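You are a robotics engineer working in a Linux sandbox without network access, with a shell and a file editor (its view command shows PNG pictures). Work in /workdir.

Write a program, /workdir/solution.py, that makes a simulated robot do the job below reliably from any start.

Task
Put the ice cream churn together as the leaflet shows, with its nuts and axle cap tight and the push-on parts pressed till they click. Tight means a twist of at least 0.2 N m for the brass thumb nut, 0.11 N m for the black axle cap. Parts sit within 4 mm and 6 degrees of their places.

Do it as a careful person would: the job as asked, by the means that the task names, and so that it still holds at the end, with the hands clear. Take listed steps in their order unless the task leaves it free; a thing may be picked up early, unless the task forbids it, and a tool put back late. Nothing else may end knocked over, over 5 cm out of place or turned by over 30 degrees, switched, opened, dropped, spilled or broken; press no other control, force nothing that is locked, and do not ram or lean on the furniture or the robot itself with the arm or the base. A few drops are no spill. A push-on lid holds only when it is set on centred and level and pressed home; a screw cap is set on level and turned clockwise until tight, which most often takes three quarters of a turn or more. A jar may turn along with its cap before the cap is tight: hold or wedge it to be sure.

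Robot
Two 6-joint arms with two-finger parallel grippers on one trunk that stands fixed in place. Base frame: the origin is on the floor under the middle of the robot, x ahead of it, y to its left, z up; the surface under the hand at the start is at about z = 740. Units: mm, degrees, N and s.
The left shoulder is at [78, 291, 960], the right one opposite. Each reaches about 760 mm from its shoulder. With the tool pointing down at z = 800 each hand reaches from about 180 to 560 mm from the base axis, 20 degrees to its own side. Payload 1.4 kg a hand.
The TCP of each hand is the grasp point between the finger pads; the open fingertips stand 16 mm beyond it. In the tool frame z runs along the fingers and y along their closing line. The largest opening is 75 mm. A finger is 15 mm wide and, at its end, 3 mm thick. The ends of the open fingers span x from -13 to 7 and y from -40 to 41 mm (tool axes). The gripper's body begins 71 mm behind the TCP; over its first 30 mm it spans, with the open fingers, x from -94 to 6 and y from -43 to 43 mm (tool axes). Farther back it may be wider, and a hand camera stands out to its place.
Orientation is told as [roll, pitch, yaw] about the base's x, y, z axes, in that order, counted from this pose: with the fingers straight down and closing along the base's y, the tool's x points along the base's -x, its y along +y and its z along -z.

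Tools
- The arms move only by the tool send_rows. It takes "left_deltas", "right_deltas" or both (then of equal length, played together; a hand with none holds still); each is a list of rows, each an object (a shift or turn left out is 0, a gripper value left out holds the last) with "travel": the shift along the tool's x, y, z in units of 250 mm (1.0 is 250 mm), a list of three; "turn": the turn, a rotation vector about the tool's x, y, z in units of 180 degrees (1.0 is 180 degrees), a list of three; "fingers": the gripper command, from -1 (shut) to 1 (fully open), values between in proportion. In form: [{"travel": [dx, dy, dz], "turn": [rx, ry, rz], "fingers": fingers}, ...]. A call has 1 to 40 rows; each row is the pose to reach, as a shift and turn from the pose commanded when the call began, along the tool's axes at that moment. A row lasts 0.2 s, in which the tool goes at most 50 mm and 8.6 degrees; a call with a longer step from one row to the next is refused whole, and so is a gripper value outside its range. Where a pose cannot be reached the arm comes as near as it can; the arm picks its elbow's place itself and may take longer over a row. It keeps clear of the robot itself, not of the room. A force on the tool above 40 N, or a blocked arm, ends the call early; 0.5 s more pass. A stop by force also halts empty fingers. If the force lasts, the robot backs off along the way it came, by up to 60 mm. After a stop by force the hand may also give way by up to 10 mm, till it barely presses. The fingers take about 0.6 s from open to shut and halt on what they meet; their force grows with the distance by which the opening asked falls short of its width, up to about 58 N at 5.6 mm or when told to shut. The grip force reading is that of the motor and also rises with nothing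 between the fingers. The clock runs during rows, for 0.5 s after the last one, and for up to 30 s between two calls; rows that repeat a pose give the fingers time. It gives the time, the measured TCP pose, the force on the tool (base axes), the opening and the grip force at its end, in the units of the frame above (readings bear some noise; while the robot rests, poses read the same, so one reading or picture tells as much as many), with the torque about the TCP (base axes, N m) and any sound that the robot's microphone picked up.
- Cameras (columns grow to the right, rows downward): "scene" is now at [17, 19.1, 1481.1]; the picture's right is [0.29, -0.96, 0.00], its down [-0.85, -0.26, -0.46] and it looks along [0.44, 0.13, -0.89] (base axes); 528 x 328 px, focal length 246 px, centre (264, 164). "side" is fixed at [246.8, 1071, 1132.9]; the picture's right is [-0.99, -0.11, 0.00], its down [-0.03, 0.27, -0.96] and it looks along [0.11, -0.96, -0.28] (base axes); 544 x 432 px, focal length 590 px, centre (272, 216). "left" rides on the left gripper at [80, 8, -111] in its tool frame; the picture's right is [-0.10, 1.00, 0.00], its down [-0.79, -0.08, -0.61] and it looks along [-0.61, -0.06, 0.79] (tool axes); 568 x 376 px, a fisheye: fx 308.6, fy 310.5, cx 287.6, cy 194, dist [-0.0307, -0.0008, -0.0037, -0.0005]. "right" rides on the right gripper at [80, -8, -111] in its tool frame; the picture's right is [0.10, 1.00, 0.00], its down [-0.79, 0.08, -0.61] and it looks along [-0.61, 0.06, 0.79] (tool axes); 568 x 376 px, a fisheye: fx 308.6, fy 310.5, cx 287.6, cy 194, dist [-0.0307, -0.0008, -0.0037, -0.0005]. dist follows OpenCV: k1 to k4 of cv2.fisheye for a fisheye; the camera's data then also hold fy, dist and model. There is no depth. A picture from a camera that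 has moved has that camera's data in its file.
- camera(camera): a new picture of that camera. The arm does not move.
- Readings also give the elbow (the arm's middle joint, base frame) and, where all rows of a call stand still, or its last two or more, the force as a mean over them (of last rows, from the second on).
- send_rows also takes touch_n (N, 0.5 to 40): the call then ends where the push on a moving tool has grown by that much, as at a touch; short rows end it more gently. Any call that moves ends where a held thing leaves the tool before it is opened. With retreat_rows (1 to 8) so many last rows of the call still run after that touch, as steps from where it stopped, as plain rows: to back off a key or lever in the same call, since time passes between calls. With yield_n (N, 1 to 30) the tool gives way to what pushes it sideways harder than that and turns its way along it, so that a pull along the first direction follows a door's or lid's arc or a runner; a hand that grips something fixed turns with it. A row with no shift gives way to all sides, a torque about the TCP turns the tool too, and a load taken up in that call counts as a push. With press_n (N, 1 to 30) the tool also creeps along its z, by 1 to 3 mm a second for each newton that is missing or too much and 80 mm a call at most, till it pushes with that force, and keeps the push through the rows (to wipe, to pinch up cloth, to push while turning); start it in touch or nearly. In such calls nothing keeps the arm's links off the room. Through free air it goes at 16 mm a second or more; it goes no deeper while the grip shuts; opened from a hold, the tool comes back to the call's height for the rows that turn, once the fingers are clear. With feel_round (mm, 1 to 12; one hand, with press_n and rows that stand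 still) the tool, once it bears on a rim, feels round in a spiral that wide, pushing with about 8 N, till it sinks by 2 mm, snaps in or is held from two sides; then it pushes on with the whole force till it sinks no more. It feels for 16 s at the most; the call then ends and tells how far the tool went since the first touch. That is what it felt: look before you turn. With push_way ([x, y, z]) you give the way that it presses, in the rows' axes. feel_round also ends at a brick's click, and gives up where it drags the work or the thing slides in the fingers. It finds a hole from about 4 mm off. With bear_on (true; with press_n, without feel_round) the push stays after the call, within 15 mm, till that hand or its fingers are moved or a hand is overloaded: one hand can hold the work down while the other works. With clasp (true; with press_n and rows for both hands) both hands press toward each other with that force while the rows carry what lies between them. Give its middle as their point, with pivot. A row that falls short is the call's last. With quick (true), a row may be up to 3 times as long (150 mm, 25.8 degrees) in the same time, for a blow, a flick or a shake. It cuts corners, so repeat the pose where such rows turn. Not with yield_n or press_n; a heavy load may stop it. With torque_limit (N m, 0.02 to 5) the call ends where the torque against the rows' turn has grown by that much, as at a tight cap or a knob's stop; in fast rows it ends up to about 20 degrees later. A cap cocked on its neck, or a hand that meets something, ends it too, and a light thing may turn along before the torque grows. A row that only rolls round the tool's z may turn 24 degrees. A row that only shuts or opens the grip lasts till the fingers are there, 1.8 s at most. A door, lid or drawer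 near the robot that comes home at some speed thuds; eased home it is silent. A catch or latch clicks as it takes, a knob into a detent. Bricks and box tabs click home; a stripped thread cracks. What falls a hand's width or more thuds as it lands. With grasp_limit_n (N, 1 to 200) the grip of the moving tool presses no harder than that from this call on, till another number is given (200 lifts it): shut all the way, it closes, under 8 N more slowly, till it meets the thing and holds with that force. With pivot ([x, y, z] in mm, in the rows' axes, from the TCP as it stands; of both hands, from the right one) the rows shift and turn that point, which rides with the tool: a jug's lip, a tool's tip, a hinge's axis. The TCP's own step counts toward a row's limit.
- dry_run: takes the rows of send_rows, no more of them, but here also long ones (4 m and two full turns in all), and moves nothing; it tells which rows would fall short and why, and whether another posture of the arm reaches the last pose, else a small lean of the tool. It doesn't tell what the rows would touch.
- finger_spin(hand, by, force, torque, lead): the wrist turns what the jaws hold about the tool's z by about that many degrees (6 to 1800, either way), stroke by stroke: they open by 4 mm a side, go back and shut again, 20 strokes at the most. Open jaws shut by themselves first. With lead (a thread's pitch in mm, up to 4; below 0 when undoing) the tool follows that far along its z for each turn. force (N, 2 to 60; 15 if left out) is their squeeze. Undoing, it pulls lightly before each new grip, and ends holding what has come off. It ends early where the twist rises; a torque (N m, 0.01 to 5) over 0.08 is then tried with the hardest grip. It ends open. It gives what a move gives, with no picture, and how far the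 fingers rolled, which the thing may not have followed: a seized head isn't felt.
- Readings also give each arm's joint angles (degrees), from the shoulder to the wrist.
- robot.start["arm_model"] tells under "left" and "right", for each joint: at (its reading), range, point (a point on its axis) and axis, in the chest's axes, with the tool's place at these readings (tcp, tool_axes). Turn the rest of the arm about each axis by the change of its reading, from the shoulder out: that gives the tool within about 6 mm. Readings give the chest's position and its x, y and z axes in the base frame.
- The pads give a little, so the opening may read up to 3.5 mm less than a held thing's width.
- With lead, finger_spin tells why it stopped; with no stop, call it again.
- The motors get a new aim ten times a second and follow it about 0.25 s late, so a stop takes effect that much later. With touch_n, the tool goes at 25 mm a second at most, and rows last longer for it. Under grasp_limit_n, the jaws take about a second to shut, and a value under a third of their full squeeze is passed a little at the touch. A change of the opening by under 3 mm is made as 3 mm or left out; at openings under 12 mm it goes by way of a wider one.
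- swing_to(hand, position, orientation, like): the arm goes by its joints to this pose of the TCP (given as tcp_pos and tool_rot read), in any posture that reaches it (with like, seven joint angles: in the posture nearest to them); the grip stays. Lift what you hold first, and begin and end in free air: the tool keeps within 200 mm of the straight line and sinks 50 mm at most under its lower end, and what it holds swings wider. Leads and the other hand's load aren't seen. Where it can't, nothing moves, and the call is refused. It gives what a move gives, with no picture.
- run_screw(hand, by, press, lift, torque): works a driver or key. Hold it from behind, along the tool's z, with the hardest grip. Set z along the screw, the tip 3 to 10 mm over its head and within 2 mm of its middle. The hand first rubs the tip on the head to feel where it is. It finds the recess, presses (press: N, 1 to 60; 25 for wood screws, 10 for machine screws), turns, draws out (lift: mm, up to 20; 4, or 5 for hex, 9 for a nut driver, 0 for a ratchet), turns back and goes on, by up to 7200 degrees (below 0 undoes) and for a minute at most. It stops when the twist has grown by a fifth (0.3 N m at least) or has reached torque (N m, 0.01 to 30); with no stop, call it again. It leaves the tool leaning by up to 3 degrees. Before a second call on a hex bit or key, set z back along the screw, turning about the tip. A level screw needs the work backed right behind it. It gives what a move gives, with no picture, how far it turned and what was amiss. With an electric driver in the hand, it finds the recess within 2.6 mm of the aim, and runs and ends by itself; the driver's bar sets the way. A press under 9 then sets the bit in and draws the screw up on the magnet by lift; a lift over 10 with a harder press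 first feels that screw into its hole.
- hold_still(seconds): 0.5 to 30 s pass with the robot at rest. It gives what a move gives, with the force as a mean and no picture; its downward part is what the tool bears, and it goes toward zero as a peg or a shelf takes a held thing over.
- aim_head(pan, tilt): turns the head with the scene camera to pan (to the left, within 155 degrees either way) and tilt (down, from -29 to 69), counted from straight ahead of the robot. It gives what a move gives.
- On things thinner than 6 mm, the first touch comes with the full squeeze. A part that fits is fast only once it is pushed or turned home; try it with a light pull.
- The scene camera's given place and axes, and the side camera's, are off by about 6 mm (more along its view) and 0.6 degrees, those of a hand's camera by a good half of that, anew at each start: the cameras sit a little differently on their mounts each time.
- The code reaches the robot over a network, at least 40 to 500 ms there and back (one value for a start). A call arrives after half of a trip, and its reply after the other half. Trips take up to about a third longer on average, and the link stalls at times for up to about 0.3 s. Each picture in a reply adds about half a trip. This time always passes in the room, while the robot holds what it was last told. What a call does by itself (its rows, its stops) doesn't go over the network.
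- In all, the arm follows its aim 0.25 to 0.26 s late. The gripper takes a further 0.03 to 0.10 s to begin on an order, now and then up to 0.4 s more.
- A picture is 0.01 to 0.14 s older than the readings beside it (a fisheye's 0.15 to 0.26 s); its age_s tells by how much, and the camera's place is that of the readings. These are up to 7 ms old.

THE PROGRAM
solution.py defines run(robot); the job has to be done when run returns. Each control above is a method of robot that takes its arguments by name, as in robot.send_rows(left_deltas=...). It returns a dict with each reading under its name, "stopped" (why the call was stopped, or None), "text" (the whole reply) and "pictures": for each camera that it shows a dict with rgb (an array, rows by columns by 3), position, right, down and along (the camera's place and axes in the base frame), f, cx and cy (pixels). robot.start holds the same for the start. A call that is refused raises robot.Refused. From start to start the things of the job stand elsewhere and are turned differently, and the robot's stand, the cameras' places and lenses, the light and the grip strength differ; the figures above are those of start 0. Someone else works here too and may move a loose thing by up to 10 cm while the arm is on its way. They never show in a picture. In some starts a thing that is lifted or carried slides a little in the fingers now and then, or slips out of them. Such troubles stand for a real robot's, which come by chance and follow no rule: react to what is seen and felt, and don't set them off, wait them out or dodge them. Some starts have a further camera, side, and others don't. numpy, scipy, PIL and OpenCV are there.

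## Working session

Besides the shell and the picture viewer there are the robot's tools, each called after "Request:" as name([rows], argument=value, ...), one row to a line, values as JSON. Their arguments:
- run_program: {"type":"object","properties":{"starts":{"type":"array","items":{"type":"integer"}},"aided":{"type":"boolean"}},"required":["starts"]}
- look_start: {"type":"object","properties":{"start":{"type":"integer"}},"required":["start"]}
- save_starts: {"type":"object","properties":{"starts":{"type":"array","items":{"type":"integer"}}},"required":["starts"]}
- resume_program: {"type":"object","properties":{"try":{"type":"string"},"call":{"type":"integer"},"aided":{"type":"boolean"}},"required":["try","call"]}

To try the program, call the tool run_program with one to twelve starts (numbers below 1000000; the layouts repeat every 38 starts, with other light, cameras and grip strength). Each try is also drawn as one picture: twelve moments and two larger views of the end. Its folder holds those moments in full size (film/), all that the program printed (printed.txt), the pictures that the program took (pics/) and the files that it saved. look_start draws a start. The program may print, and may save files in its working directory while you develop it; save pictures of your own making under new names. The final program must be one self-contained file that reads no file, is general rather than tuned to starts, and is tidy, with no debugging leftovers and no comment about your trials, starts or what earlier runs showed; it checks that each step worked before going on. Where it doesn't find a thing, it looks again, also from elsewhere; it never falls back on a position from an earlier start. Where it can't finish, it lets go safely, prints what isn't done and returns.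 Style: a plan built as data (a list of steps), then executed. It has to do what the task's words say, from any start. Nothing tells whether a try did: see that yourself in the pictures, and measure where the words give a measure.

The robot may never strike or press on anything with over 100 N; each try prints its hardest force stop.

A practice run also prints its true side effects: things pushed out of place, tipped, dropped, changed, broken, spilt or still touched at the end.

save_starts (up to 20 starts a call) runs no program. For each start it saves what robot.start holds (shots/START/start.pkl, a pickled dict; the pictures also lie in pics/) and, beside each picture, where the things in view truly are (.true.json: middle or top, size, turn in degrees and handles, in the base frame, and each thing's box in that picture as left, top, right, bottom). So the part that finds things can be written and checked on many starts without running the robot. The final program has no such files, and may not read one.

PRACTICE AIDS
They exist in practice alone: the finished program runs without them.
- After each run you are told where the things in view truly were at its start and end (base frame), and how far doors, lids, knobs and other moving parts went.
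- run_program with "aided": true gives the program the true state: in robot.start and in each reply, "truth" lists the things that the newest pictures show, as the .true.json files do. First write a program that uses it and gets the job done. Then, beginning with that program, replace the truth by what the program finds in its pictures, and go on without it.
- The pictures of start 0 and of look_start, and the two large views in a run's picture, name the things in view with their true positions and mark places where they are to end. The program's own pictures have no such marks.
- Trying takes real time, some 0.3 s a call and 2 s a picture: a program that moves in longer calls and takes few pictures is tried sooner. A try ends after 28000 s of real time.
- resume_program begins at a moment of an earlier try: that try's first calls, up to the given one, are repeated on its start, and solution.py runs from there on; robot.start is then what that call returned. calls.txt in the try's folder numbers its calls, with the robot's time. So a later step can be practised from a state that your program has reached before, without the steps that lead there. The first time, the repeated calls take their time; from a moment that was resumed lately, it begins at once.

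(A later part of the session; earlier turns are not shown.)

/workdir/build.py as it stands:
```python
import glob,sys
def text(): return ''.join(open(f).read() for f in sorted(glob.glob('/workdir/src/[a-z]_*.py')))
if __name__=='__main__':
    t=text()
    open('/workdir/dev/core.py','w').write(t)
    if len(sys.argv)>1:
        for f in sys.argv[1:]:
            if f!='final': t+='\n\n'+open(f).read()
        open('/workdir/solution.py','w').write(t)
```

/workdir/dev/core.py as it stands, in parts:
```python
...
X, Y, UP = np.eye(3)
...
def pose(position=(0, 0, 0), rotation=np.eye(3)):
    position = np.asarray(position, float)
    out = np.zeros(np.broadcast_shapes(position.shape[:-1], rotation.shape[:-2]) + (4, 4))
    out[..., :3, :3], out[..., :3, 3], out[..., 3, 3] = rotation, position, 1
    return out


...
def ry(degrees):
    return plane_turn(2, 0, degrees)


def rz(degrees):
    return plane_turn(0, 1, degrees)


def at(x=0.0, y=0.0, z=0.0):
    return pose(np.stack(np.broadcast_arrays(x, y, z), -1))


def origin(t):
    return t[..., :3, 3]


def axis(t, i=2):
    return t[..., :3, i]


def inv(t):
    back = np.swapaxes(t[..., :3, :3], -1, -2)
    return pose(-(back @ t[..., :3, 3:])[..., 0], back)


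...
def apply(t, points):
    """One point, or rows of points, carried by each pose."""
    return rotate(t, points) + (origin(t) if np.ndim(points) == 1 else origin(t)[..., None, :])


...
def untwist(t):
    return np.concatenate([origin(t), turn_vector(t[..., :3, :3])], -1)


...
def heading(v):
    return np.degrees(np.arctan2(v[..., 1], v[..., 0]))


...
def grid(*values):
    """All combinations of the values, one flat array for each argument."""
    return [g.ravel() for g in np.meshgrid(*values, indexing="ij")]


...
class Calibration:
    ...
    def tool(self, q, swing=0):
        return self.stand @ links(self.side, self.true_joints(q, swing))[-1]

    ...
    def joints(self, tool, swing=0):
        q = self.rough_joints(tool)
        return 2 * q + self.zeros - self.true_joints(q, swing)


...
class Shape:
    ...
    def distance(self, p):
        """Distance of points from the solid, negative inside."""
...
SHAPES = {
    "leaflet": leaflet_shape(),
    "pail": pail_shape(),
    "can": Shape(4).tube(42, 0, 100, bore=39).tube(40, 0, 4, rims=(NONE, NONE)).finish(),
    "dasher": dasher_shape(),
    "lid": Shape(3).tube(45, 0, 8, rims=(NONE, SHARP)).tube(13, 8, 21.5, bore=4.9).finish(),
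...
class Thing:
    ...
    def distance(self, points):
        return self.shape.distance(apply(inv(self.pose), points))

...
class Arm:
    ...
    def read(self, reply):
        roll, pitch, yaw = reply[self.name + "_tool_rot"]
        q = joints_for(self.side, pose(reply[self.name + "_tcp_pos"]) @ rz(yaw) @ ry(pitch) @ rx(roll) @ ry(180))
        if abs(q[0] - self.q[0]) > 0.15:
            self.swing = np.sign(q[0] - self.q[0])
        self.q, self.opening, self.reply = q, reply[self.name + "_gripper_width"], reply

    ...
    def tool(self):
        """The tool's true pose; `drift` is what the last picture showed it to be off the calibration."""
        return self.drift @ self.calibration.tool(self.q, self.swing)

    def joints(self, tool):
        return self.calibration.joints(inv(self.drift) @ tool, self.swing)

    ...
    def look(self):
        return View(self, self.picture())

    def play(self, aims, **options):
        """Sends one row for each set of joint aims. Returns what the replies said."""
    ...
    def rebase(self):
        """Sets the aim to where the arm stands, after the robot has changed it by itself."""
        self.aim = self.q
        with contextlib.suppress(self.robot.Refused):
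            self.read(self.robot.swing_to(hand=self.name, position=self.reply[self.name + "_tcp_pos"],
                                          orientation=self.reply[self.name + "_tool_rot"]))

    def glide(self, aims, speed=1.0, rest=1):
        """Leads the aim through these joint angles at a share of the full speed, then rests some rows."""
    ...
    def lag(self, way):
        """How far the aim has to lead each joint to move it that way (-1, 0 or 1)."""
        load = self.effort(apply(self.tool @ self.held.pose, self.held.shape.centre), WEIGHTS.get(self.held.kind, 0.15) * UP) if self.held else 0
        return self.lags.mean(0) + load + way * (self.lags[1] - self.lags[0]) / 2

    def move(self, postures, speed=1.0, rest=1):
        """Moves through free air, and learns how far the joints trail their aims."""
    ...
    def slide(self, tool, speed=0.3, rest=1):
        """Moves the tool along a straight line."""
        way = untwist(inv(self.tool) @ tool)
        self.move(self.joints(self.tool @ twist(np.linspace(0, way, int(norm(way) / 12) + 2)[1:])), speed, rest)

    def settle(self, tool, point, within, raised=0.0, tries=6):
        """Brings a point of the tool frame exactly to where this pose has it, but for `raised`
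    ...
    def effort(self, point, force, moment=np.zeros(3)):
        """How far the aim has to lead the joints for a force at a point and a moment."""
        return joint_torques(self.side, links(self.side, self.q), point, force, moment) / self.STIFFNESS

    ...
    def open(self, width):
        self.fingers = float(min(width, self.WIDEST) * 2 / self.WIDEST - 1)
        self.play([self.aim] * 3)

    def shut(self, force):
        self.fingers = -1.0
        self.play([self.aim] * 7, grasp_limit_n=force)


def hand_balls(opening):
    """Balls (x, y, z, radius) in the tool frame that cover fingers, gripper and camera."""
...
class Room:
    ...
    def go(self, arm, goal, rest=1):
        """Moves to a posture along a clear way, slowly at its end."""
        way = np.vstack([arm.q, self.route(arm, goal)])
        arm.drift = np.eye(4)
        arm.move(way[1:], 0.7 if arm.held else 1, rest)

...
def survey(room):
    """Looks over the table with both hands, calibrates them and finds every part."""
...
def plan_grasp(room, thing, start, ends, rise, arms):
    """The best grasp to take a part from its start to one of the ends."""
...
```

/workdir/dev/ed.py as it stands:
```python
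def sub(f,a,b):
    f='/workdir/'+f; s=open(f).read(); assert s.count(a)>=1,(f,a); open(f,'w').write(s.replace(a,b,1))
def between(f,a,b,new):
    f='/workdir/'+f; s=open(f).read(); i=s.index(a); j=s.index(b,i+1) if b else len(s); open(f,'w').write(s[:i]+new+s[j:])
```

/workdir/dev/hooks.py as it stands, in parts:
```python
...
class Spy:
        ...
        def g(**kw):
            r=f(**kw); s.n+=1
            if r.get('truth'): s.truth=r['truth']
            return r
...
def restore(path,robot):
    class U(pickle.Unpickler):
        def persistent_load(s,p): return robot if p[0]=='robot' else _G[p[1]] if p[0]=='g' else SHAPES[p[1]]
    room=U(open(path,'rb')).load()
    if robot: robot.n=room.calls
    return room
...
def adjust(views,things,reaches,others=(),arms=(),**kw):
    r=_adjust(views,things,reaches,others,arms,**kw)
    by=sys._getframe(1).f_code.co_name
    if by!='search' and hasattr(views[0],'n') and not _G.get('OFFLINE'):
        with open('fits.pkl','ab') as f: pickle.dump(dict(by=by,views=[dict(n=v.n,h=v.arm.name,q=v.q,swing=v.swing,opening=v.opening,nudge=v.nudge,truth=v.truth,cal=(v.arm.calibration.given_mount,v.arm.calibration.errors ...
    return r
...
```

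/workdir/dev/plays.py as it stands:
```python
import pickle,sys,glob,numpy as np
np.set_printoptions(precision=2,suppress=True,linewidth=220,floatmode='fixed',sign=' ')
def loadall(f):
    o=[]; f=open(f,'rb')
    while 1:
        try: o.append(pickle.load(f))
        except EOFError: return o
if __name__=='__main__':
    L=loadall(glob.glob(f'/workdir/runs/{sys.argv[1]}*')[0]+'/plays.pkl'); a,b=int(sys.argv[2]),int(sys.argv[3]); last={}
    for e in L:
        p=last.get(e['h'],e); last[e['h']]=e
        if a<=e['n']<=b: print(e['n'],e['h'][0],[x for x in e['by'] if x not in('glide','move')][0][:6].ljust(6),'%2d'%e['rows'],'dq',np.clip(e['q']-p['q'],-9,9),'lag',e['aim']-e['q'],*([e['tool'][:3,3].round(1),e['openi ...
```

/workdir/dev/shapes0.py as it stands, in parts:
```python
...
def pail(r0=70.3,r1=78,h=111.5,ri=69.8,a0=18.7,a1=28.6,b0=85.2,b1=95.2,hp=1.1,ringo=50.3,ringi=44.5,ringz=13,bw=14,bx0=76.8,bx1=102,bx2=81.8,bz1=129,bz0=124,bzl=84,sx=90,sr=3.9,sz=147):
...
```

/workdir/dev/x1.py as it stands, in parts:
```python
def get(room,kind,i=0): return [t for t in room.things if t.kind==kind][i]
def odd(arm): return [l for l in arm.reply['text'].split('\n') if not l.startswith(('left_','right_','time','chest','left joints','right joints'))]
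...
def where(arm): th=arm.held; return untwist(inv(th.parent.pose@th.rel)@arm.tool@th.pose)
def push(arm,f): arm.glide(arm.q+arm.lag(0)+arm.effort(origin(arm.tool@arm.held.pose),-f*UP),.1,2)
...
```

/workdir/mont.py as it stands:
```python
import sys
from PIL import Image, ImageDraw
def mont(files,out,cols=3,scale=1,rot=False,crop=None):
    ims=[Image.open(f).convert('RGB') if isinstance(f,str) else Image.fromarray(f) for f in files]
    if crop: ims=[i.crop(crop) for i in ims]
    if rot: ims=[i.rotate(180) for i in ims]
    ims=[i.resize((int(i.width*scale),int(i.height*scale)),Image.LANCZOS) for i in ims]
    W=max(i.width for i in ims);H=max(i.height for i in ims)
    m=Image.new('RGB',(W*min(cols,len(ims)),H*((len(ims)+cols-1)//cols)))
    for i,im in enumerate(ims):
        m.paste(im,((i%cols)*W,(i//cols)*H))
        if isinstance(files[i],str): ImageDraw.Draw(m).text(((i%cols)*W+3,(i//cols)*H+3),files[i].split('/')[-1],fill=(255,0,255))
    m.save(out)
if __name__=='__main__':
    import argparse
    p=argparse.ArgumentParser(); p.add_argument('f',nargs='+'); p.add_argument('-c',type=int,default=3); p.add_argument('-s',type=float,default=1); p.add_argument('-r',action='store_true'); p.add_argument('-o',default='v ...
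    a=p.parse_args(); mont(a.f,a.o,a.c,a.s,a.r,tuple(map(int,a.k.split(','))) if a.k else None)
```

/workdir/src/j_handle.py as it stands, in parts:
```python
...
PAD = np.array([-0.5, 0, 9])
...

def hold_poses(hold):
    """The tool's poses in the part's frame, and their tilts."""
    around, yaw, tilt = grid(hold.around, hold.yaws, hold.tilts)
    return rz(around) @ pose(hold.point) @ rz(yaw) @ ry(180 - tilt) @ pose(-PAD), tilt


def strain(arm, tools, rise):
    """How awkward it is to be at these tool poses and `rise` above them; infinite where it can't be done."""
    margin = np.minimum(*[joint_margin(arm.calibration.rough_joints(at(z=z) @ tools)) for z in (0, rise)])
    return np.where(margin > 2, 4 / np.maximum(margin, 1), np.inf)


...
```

Request:
resume_program(try="026_start29", call=967, aided=true)

```text
start 29: the program ran to its end; ended at 2238 s after 60 calls; force stops 0; side effects: none; picture: runs/027_start29/film.png
truly, at the start (base frame, mm): wooden churn pail middle [401.0, 6.0, 815.0], turned 128.0 degrees; cream can middle [488.0, 393.0, 798.0], turned -74.0 degrees; white dasher middle [522.0, 278.0, 817.0], turned -74.0 degrees; can lid middle [411.0, 308.0, 759.0], turned -74.0 degrees; green gear bridge middle [258.0, 271.0, 773.0], turned 115.0 degrees; large yellow gear middle [356.0, -224.0, 762.0], turned -92.0 degrees; brass thumb nut middle [255.0, -281.0, 755.0], turned -50.0 degrees; brass thumb nut middle [513.0, -399.0, 755.0], turned 68.0 degrees; small orange gear middle [276.0, -354.0, 753.0], turned -92.0 degrees; clear gear cover middle [356.0, -323.0, 757.0], turned -92.0 degrees; green crank middle [435.0, -248.0, 760.0], turned -2.0 degrees; black axle cap middle [444.0, -398.0, 756.0], turned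 -7.0 degrees; red crank grip middle [588.0, -237.0, 751.0], turned -90.0 degrees; blue gear board middle [379.0, -293.0, 745.0], turned -92.0 degrees; grey can board middle [419.0, 310.0, 747.0], turned -74.0 degrees
truly, at the end (base frame, mm): wooden churn pail middle [399.0, 6.0, 815.0], turned 127.0 degrees; can lid middle [399.0, 6.0, 855.0], turned 176.0 degrees; green gear bridge middle [399.0, 7.0, 895.0], turned 126.0 degrees; large yellow gear middle [378.0, 36.0, 896.0], turned -148.0 degrees; brass thumb nut middle [346.0, 78.0, 885.0], turned 180.0 degrees; brass thumb nut middle [513.0, -399.0, 755.0], turned 68.0 degrees; small orange gear middle [399.0, 5.0, 887.0], turned -94.0 degrees; clear gear cover middle [386.0, 25.0, 888.0], turned 126.0 degrees; green crank middle [400.0, 54.0, 910.0], turned 128.0 degrees; black axle cap middle [378.0, 36.0, 919.0], turned 90.0 degrees; red crank grip middle [426.0, 74.0, 927.0], turned -89.0 degrees; churn leaflet middle [711.0, 70.0, 873.0], turned -89.0 degrees; grey can board middle [419.0, 310.0, 747.0], turned -74.0 degrees; blue gear board middle [379.0, -293.0, 745.0], turned -92.0 degrees
## grip 0.3 [ 607.13 -238.73  749.79] 85.8
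 grasp right 4.7 45.0 [  7.  47. 101. -10.  91.  12.]
grip opening 21.8 [-1.01  0.08  0.07 -0.   -0.29 -0.21] [-0.64  0.24  0.03 -0.07 -0.18 -0.26]
 in hand 0.6300535178371051 [-0.24  0.24 -0.19  0.29 -1.3   0.52]
 seen [('grip', 0.59, array([-16.56,  -0.07,  24.55])), ('pail', 0.55, array([399.33,   5.88, 739.84])), ('bridge', 0.35, array([399.22,   7.15, 869.99])), ('crank', 0.42, array([378.01,  36.63, 899.88]))]
 hover [-0.17 -0.   20.19  0.39  1.05  0.13] [-0.49  0.4  20.01  0.46  1.16  0.06]
 hover [-0.91 -0.24 19.41  0.3   1.4   0.07] [-1.06  0.11 19.07  0.44  1.55  0.06]
SAVED over_grip call 1011
   set [-0.3 -0.5 18.1  0.1  1.   0.1] [2.1, 0.5, 0.4] 21.8
   poke [-0.3  0.4  8.8  0.4 -0.1  0. ] [-4.2, -2.5, -0.5] 21.8
   down [ 0.5  0.9  3.   0.2 -0.3 -0.3] [4.7, 1.8, -0.2] 21.8
   F3 -0.0 1.3   F6 -2.0 5.1   F9 -3.7 7.4   F12 -4.7 10.2   F15 -6.7 12.1 heard: snap   F18 -7.6 16.8   F21 -8.8 20.3   F24 -11.4 21.8   F27 -13.7 24.4
   relaxed [-1.6  1.9 -3.3  0.8 -0.6 -0.4] [1.4, 0.2, 2.2] 22.1
SAVED held_grip call 1023
   T wooden churn pail [399.0, 6.0, 815.0] 127.0 0 [740.0, 890.0]
   T red crank grip [426.0, 74.0, 927.0] -89.0 2 [907.0, 946.0]
SAVED grip call 1027
```

```bash
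cd /workdir; cat > dev/x2.py <<'E'
def run(robot):
    robot=Spy(robot); room=restore('/workdir/runs/013_start29/survey.pkl',robot); pail=get(room,'pail')
    end=at(-65,25)@pail.pose@rz(-40); g=plan_grasp(room,pail,pail.pose,end[None],10,room.arms); arm=g.arm; print(arm.name,g.cost,arm.joints(pail.pose@g.tool),arm.joints(end@g.tool))
    arm.open(30); room.go(arm,arm.joints(pail.pose@g.tool@at(z=-35))); arm.slide(pail.pose@g.tool,.2); arm.shut(200); print(arm.opening)
    arm.slide(end@g.tool,.1)
    for i in range(4):
        print(untwist(inv(end)@arm.tool@inv(g.tool)),arm.reply[arm.name+'_contact_force'],arm.reply[arm.name+'_moment'])
        arm.glide(arm.aim+.7*(arm.joints(end@g.tool)-arm.q),.1)
    arm.glide(arm.q+arm.lag(0),.2); print(origin(arm.tool@inv(g.tool)),heading(axis(arm.tool@inv(g.tool),0))); arm.open(25); arm.slide(arm.tool@at(z=-40))
E
python3 build.py dev/hooks.py dev/x1.py dev/x2.py; cat tools_truth.py | head -20; cat dev/lay.py | head -30
```

```text
import json,glob,pickle
def truth(s):
    T={}
    for f in sorted(glob.glob(f'shots/{s}/pics/*.true.json')):
        for t in json.load(open(f))['things']:
            T[(t['name'],tuple(t['centre']))]=t
    return sorted(T.values(),key=lambda t:t['name'])
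if __name__=='__main__':
    import collections
    by=collections.defaultdict(list)
    for s in range(38):
        for t in truth(s): by[t['name']].append((s,t))
    for n,l in by.items():
        print('==',n,len(l), set(tuple(t['size']) for s,t in l), set(k for s,t in l for k in t))
        print('; '.join(f"{s}:{int(t['centre'][0])},{int(t['centre'][1])},{int(t['centre'][2])} y{int(t['yaw'])} t{t['tilt']}" for s,t in l))
import sys; sys.path.insert(0,'/workdir'); sys.path.insert(0,'/workdir/src')
from a_geom import *
from tools_truth import truth
from mont import mont
ims=[]
col={'pail':(150,80,20),'cream':(90,90,90),'dasher':(200,0,200),'lid':(160,160,160),'bridge':(0,150,0),'yellow':(220,200,0),'nut':(160,130,0),'orange':(255,120,0),'cover':(0,200,200),'green crank':(0,100,0),'cap':(0,0,0),'grip':(255,0,0),'board':(120,150,255),'leaflet':(0,0,255)}
k=.3
for s in range(38):
    im=np.full((300,420,3),255,np.uint8); f=lambda p:(int((780-p[1])*k),int((980-p[0])*k))
    for y in(300,-300):
        cv2.circle(im,f((60,y)),int(450*k),(200,200,200)); cv2.circle(im,f((60,y)),int(650*k),(230,230,230)); cv2.circle(im,f((60,y)),3,(0,0,0))
    o=[]
    for t in truth(s):
        c=[v for n,v in col.items() if n in t['name']][0]; a,b,h=np.array(t['size'])/2
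        P=np.array([[a,b,0],[-a,b,0],[-a,-b,0],[a,-b,0]])@rz(t['yaw']).T+t['centre']
        if a==b: cv2.circle(im,f(t['centre']),int(a*k),c,-1)
        else: cv2.polylines(im,[np.array([f(p) for p in P])],True,c,1)
        d=[int(np.hypot(t['centre'][0]-60,t['centre'][1]-y)) for y in(300,-300)]
        if 'leaf' in t['name']:
            if s<6: print(t)
        elif min(d)>530: o.append((t['name'].split()[-1],d))
    print(s,o)
    cv2.putText(im,str(s),(5,20),0,.6,(0,0,0)); im[0]=0; im[:,0]=0; ims.append(im)
mont(ims[:20],'/workdir/v/a.png',4,1);mont(ims[20:],'/workdir/v/b.png',4,1)
```

Request:
resume_program(try="013_start29", call=50, aided=true)

```text
start 29: the program crashed; ended at 136 s after 12 calls; force stops 0; side effects: churn pail is still touched; picture: runs/028_start29/film.png
truly, at the start (base frame, mm): wooden churn pail middle [401.0, 6.0, 815.0], turned 128.0 degrees; cream can middle [488.0, 393.0, 798.0], turned -74.0 degrees; white dasher middle [522.0, 278.0, 817.0], turned -74.0 degrees; can lid middle [411.0, 308.0, 759.0], turned -74.0 degrees; green gear bridge middle [258.0, 271.0, 773.0], turned 115.0 degrees; large yellow gear middle [356.0, -224.0, 762.0], turned -92.0 degrees; brass thumb nut middle [255.0, -281.0, 755.0], turned -50.0 degrees; brass thumb nut middle [513.0, -399.0, 755.0], turned 68.0 degrees; small orange gear middle [276.0, -354.0, 753.0], turned -92.0 degrees; clear gear cover middle [356.0, -323.0, 757.0], turned -92.0 degrees; green crank middle [435.0, -248.0, 760.0], turned -2.0 degrees; black axle cap middle [444.0, -398.0, 756.0], turned -7.0 degrees; red crank grip middle [588.0, -237.0, 751.0], turned -90.0 degrees; blue gear board middle [379.0, -293.0, 745.0], turned -92.0 degrees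; grey can board middle [419.0, 310.0, 747.0], turned -74.0 degrees
truly, at the end (base frame, mm): wooden churn pail middle [371.0, 61.0, 841.0], turned 121.0 degrees; cream can middle [488.0, 393.0, 798.0], turned -74.0 degrees; white dasher middle [522.0, 278.0, 817.0], turned -74.0 degrees; can lid middle [411.0, 308.0, 759.0], turned -74.0 degrees; green gear bridge middle [258.0, 271.0, 773.0], turned 115.0 degrees; large yellow gear middle [356.0, -224.0, 762.0], turned -92.0 degrees; brass thumb nut middle [255.0, -281.0, 755.0], turned -50.0 degrees; brass thumb nut middle [513.0, -399.0, 755.0], turned 68.0 degrees; small orange gear middle [276.0, -354.0, 753.0], turned -92.0 degrees; clear gear cover middle [356.0, -323.0, 757.0], turned -92.0 degrees; green crank middle [435.0, -248.0, 760.0], turned -2.0 degrees; black axle cap middle [444.0, -398.0, 756.0], turned -7.0 degrees; red crank grip middle [588.0, -237.0, 751.0], turned -90.0 degrees; grey can board middle [419.0, 310.0, 747.0], turned -74.0 degrees; blue gear board middle [379.0, -293.0, 745.0], turned -92.0 degrees; churn leaflet middle [711.0, 70.0, 873.0], turned -89.0 degrees
left 0.9975834895448509 [34.6  30.28 96.78 54.63 89.67 82.63] [ 31.69  26.28 103.07  52.42  89.72  39.71]
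6.7
[-26.34   1.46  38.72  -0.32   5.27   0.06] [-1.7, -2.2, 16.1] [0.15, -0.34, 0.09]
[-25.01   2.68  37.43  -0.49   5.22  -0.65] [-3.5, 0.1, 27.0] [-0.05, -0.59, 0.11]
[47.56 48.91 -7.56  7.51 -7.83 -1.15] [-8.6, 3.7, 16.3] [-0.1, -1.01, 0.09]
Traceback (most recent call last):
  File "solution.py", line 1443, in run
    arm.glide(arm.aim+.7*(arm.joints(end@g.tool)-arm.q),.1)
    ~~~~~~~~~^^^^^^^^^^^^^^^^^^^^^^^^^^^^^^^^^^^^^^^^^^^^^^
  File "solution.py", line 944, in glide
    return self.play(np.transpose([np.interp(np.r_[marks, [gone[-1]] * rest], gone, j) for j in fine.T]))
           ~~~~~~~~~^^^^^^^^^^^^^^^^^^^^^^^^^^^^^^^^^^^^^^^^^^^^^^^^^^^^^^^^^^^^^^^^^^^^^^^^^^^^^^^^^^^^^
  File "solution.py", line 1332, in _logplay
    try: return _play(s,aims,**kw)
                ~~~~~^^^^^^^^^^^^^
  File "solution.py", line 926, in play
    raise Trouble(f"the {self.name} arm was stopped: {why}")
<run_path>.Trouble: the left arm was stopped: stopped in row 1 (left hand): the held thing left the tool; the commanded pose is now the measured one
```

```bash
cd /workdir; python3 dev/plays.py 028 50 64 v; python3 mont.py $(ls runs/028_start29/film/*.png | tail -6) -c 3 -s 0.7
```

```text
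51 l open    3 dq [ 0.00  0.00  0.00  0.00  0.00  0.00] lag [-0.12 -0.48  0.60  0.02  0.15  0.08] [  202.20   478.90  1019.30] 30.2
52 l go     13 dq [ 9.00  9.00 -7.03 -9.00 -0.41  9.00] lag [ 0.59  1.27 -1.16 -0.41 -0.47  0.62] [ 343.80   55.10  886.10] 30.2
53 l slide   7 dq [ 0.07 -0.78  1.38 -1.49 -0.12 -0.03] lag [ 1.06  4.86  3.21 -6.06 -0.43  0.89] [ 342.70   54.80  885.30] 30.5
54 l shut    7 dq [ 0.02 -0.15  0.27  2.29  0.11  0.31] lag [ 1.04  5.01  2.94 -8.35 -0.54  0.58] [ 334.60   60.40  885.20] 6.7
58 l slide  63 dq [-2.22 -3.44  6.69 -7.69 -4.52 -9.00] lag [-0.53  3.14  2.72 -3.05  4.02 -1.05] [ 316.70   86.20  880.00] 6.4
59 l run     7 dq [-0.04 -0.17  0.52 -0.44  0.11 -0.75] lag [-0.76  5.88  3.60 -4.38  7.03 -0.72] [ 316.20   87.70  878.70] 6.4
60 l run     7 dq [-0.68  4.22  2.38  7.11  7.65 -1.16] lag [ -0.31   4.36   2.26 -12.94   2.42   0.56] [ 287.90  136.30  850.90] 5.9
62 l run    11 dq [-0.35  3.71  2.44 -3.58  3.40 -0.23] lag [ 0.12  0.12 -0.14  0.22  0.09  0.02] [ 286.40  151.30  822.00] 0.0
```

View /workdir/v/a.png

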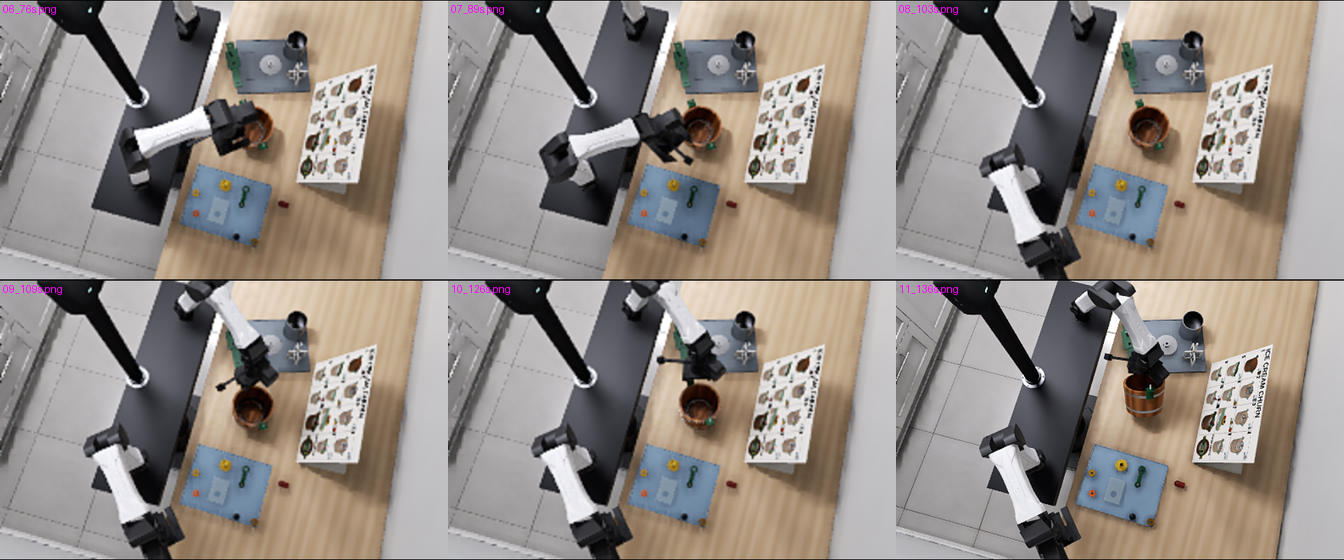

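```bash
cd /workdir/dev; python3 - <<'E'
from ed import *
between('src/j_handle.py','def hold_poses','def strain','''@cache
def hold_poses(kind, hold):
    """The tool's poses in the part's frame in which the open hand clears the part, and their tilts."""
    around, yaw, tilt = grid(hold.around, hold.yaws, hold.tilts)
    tools = rz(around) @ pose(hold.point) @ rz(yaw) @ ry(180 - tilt) @ pose(-PAD)
    balls = hand_balls(hold.width + 10)
    free = (SHAPES[kind].distance(apply(tools, balls[:, :3])) - balls[:, 3]).min(1) > 1.5
    return tools[free], tilt[free]


''')
sub('src/j_handle.py','hold_poses(hold)','hold_poses(thing.kind, hold)')
E
cd ..; python3 build.py dev/hooks.py dev/x1.py dev/x2.py
```

```text
(no output)
```

Request:
resume_program(try="013_start29", call=50, aided=true)

```text
start 29: the program ran to its end; ended at 141 s after 15 calls; force stops 0; side effects: none; picture: runs/029_start29/film.png
truly, at the start (base frame, mm): wooden churn pail middle [401.0, 6.0, 815.0], turned 128.0 degrees; cream can middle [488.0, 393.0, 798.0], turned -74.0 degrees; white dasher middle [522.0, 278.0, 817.0], turned -74.0 degrees; can lid middle [411.0, 308.0, 759.0], turned -74.0 degrees; green gear bridge middle [258.0, 271.0, 773.0], turned 115.0 degrees; large yellow gear middle [356.0, -224.0, 762.0], turned -92.0 degrees; brass thumb nut middle [255.0, -281.0, 755.0], turned -50.0 degrees; brass thumb nut middle [513.0, -399.0, 755.0], turned 68.0 degrees; small orange gear middle [276.0, -354.0, 753.0], turned -92.0 degrees; clear gear cover middle [356.0, -323.0, 757.0], turned -92.0 degrees; green crank middle [435.0, -248.0, 760.0], turned -2.0 degrees; black axle cap middle [444.0, -398.0, 756.0], turned -7.0 degrees; red crank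 grip middle [588.0, -237.0, 751.0], turned -90.0 degrees; blue gear board middle [379.0, -293.0, 745.0], turned -92.0 degrees; grey can board middle [419.0, 310.0, 747.0], turned -74.0 degrees
truly, at the end (base frame, mm): wooden churn pail middle [344.0, 34.0, 815.0], turned 92.0 degrees; cream can middle [488.0, 393.0, 798.0], turned -74.0 degrees; white dasher middle [522.0, 278.0, 817.0], turned -74.0 degrees; can lid middle [411.0, 308.0, 759.0], turned -74.0 degrees; green gear bridge middle [258.0, 271.0, 773.0], turned 115.0 degrees; large yellow gear middle [356.0, -224.0, 762.0], turned -92.0 degrees; brass thumb nut middle [255.0, -281.0, 755.0], turned -50.0 degrees; brass thumb nut middle [513.0, -399.0, 755.0], turned 68.0 degrees; small orange gear middle [276.0, -354.0, 753.0], turned -92.0 degrees; clear gear cover middle [356.0, -323.0, 757.0], turned -92.0 degrees; green crank middle [435.0, -248.0, 760.0], turned -2.0 degrees; black axle cap middle [444.0, -398.0, 756.0], turned -7.0 degrees; red crank grip middle [588.0, -237.0, 751.0], turned -90.0 degrees; grey can board middle [419.0, 310.0, 747.0], turned -74.0 degrees; blue gear board middle [379.0, -293.0, 745.0], turned -92.0 degrees; churn leaflet middle [711.0, 70.0, 873.0], turned -89.0 degrees
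right 1.0153225547060225 [ 49.35  30.86  95.08  52.98  89.52 -76.76] [ 61.87  38.73  81.68  58.25  89.37 -24.24]
9.0
[ -8.34 -21.54   2.51  -2.73   1.17  -0.69] [3.7, -2.7, -0.2] [0.08, -0.08, -0.04]
[ -7.36 -19.94   2.66  -2.65   0.98  -0.9 ] [5.6, -1.0, -0.8] [0.09, -0.21, -0.1]
[ -5.98 -16.49   2.55  -2.47   0.89  -1.1 ] [6.3, -0.4, 0.1] [-0.03, -0.28, -0.21]
[-2.88 -8.27  1.72 -1.8   0.57 -0.81] [7.2, -0.4, 0.4] [0.06, -0.47, -0.25]
[345.19  28.03 742.08] 87.22902746135291
```

```bash
cd /workdir; cat >> dev/x1.py <<'E'
def stir(arm,r,f,turns=2.5,n=30):
    t=np.linspace(0,1,n+1); rad=r*np.interp(t,(0,.85,1),(0,1,0)); tool=arm.tool
    Q=arm.joints(pose(rad[:,None]*axis(rz(360*turns*t),0))@tool); Q+=arm.q-Q[0]; d=np.diff(Q,axis=0)
    return arm.play(Q[1:]+arm.lag(np.clip(d/.05,-1,1))+arm.effort(origin(tool@arm.held.pose),-f*UP))
E
cat > dev/x2.py <<'E'
def run(robot):
    robot=Spy(robot); room=restore('/workdir/runs/020_start29/over_nut.pkl',robot); arm=room.arms[1]; th=arm.held
    adjust(room.V,[th],(3,2,1.5),room.things,steady=True); print(origin(th.pose))
    goal=lambda z,o: pose(o)@th.parent.pose@th.rel@at(z=z)@inv(th.pose)
    for mode,r,a in [(m,r,a) for m in 'sf' for r,a in ((0,0),(1.5,0),(1.5,180),(2.5,90),(2.5,270),(3.5,45),(3.5,225),(6,135))]:
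        o=r*axis(rz(a),0); arm.slide(goal(19,o),.2); arm.settle(goal(12,o),origin(th.pose),.4,.55,4); s=where(arm)[:3]
        arm.move(arm.q+[0,1.1,0,0,0,0],.04); p=where(arm)[:3]; push(arm,4); z1=where(arm)[2]; said=''
        if mode=='s': stir(arm,4,4)
        else:
            arm.read(robot.send_rows(right_deltas=[{}]*2,press_n=8,feel_round=5,push_way=list(-arm.tool[2,:3]))); said=odd(arm); arm.rebase()
        push(arm,4); print(mode,r,a,s.round(1),p.round(1),z1.round(1),where(arm)[:3].round(1),arm.reply['right_contact_force'][2],str(said)[:200])
    arm.slide(goal(19,0*X),.2,3); adjust([arm.look()],[th],(4,3,2,1.5),room.things,steady=True); print(origin(th.pose))
E
python3 build.py dev/hooks.py dev/x1.py dev/x2.py
```

```text
(no output)
```

Request:
resume_program(try="020_start29", call=337, aided=true)

```text
start 29: the program ran to its end; ended at 1284 s after 160 calls; force stops 0; side effects: churn nut1 is still touched; picture: runs/030_start29/film.png
truly, at the start (base frame, mm): wooden churn pail middle [401.0, 6.0, 815.0], turned 128.0 degrees; cream can middle [488.0, 393.0, 798.0], turned -74.0 degrees; white dasher middle [522.0, 278.0, 817.0], turned -74.0 degrees; can lid middle [411.0, 308.0, 759.0], turned -74.0 degrees; green gear bridge middle [258.0, 271.0, 773.0], turned 115.0 degrees; large yellow gear middle [356.0, -224.0, 762.0], turned -92.0 degrees; brass thumb nut middle [255.0, -281.0, 755.0], turned -50.0 degrees; brass thumb nut middle [513.0, -399.0, 755.0], turned 68.0 degrees; small orange gear middle [276.0, -354.0, 753.0], turned -92.0 degrees; clear gear cover middle [356.0, -323.0, 757.0], turned -92.0 degrees; green crank middle [435.0, -248.0, 760.0], turned -2.0 degrees; black axle cap middle [444.0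, -398.0, 756.0], turned -7.0 degrees; red crank grip middle [588.0, -237.0, 751.0], turned -90.0 degrees; blue gear board middle [379.0, -293.0, 745.0], turned -92.0 degrees; grey can board middle [419.0, 310.0, 747.0], turned -74.0 degrees
truly, at the end (base frame, mm): wooden churn pail middle [401.0, 7.0, 815.0], turned 127.0 degrees; cream can middle [401.0, 6.0, 800.0], turned -129.0 degrees; white dasher middle [401.0, 6.0, 823.0], turned -113.0 degrees; can lid middle [401.0, 6.0, 855.0], turned 177.0 degrees; green gear bridge middle [400.0, 7.0, 895.0], turned 127.0 degrees; large yellow gear middle [356.0, -224.0, 762.0], turned -92.0 degrees; brass thumb nut middle [344.0, 77.0, 907.0], turned -158.0 degrees; brass thumb nut middle [513.0, -399.0, 755.0], turned 68.0 degrees; small orange gear middle [276.0, -354.0, 753.0], turned -92.0 degrees; clear gear cover middle [356.0, -323.0, 757.0], turned -92.0 degrees; green crank middle [435.0, -248.0, 760.0], turned -2.0 degrees; black axle cap middle [444.0, -398.0, 756.0], turned -7.0 degrees; red crank grip middle [588.0, -237.0, 751.0], turned -90.0 degrees; grey can board middle [419.0, 310.0, 747.0], turned -74.0 degrees; churn leaflet middle [711.0, 70.0, 873.0], turned -89.0 degrees; blue gear board middle [379.0, -293.0, 745.0], turned -92.0 degrees
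[-3.32  0.33 20.7 ]
s 0 0 [-0.6 -0.1 20.2] [-0.1  1.   9.9] 9.7 [-0.1  1.8  9.8] 2.5 
s 1.5 0 [-2.   0.5 15.5] [-2.4 -0.3  9.8] 9.6 [-2.5  1.   9.5] 3.5 
s 1.5 180 [ 0.7 -0.9 15.8] [ 0.2 -0.7  9.8] 9.5 [0.3 0.8 9.5] 2.7 
s 2.5 90 [-4.1 -1.9 19.1] [-3.8 -2.1 11.2] 9.6 [-3.1 -2.8  9.8] 3.7 
s 2.5 270 [ 1.7  2.3 15.7] [1.2 2.2 9.2] 5.2 [0.4 5.4 4.2] 4.3 
s 3.5 45 [-3.7  1.2 16.3] [-4.1  1.1  9.1] 8.8 [-3.8  2.1  8.6] 1.8 
s 3.5 225 [ 4.4 -0.9  9.4] [ 3.5 -0.7  9. ] 8.8 [ 3.8 -2.   8.8] 2.5 
s 6 135 [-1.2 -5.5 16.1] [-0.8 -5.5  9.3] 8.8 [-0.6 -6.5  8.7] 5.6 
f 0 0 [-0.4 -0.4 16.2] [-0.4 -1.2  8.9] 8.6 [-0.6 -2.   8.7] 2.3 ['the right tool went since the first touch: [0.0, -0.4, 0.2]']
f 1.5 0 [-0.6  1.2 13.1] [-0.8  1.8  7.4] 4.6 [-0.6  2.9  2. ] 3.2 ['the right tool went since the first touch: [0.1, -0.4, -2.3]']
f 1.5 180 [ 0.4 -1.3 16.2] [ 1.7 -1.9  7.2] 7.0 [ 1.2 -2.6  7. ] 3.0 ['the right tool went since the first touch: [0.1, -0.3, 0.1]']
f 2.5 90 [-5.4 -1.2 21.2] [-4.3 -1.7 12.5] 7.3 [-2.4 -2.4  6.8] 2.4 ['the right tool went since the first touch: [-0.3, 0.8, 0.1]']
f 2.5 270 [ 1.8  0.9 15.7] [2.6 1.5 7.1] 6.6 [ 2.3 -1.9  6.8] 2.8 ['the right tool went since the first touch: [0.0, -0.3, 0.0]']
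f 3.5 45 [-4.9  1.2 16.1] [-3.3  1.9  7.4] 6.9 [-3.2 -1.7  7.1] 3.1 ['the right tool went since the first touch: [0.0, -0.4, 0.4]']
f 3.5 225 [ 2.8  0.1 17.5] [ 3.7 -0.4  8.6] 6.9 [ 3.3 -1.5  6.7] 3.3 ['the right tool went since the first touch: [0.1, -0.2, -0.2]']
f 6 135 [ 0.2 -6.2 16.9] [ 1.7 -6.5  9.8] 7.1 [ 2.1 -8.3  6.7] 3.4 ['the right tool went since the first touch: [0.1, -0.4, 0.1]']
[-2.58  0.37 18.07]
```

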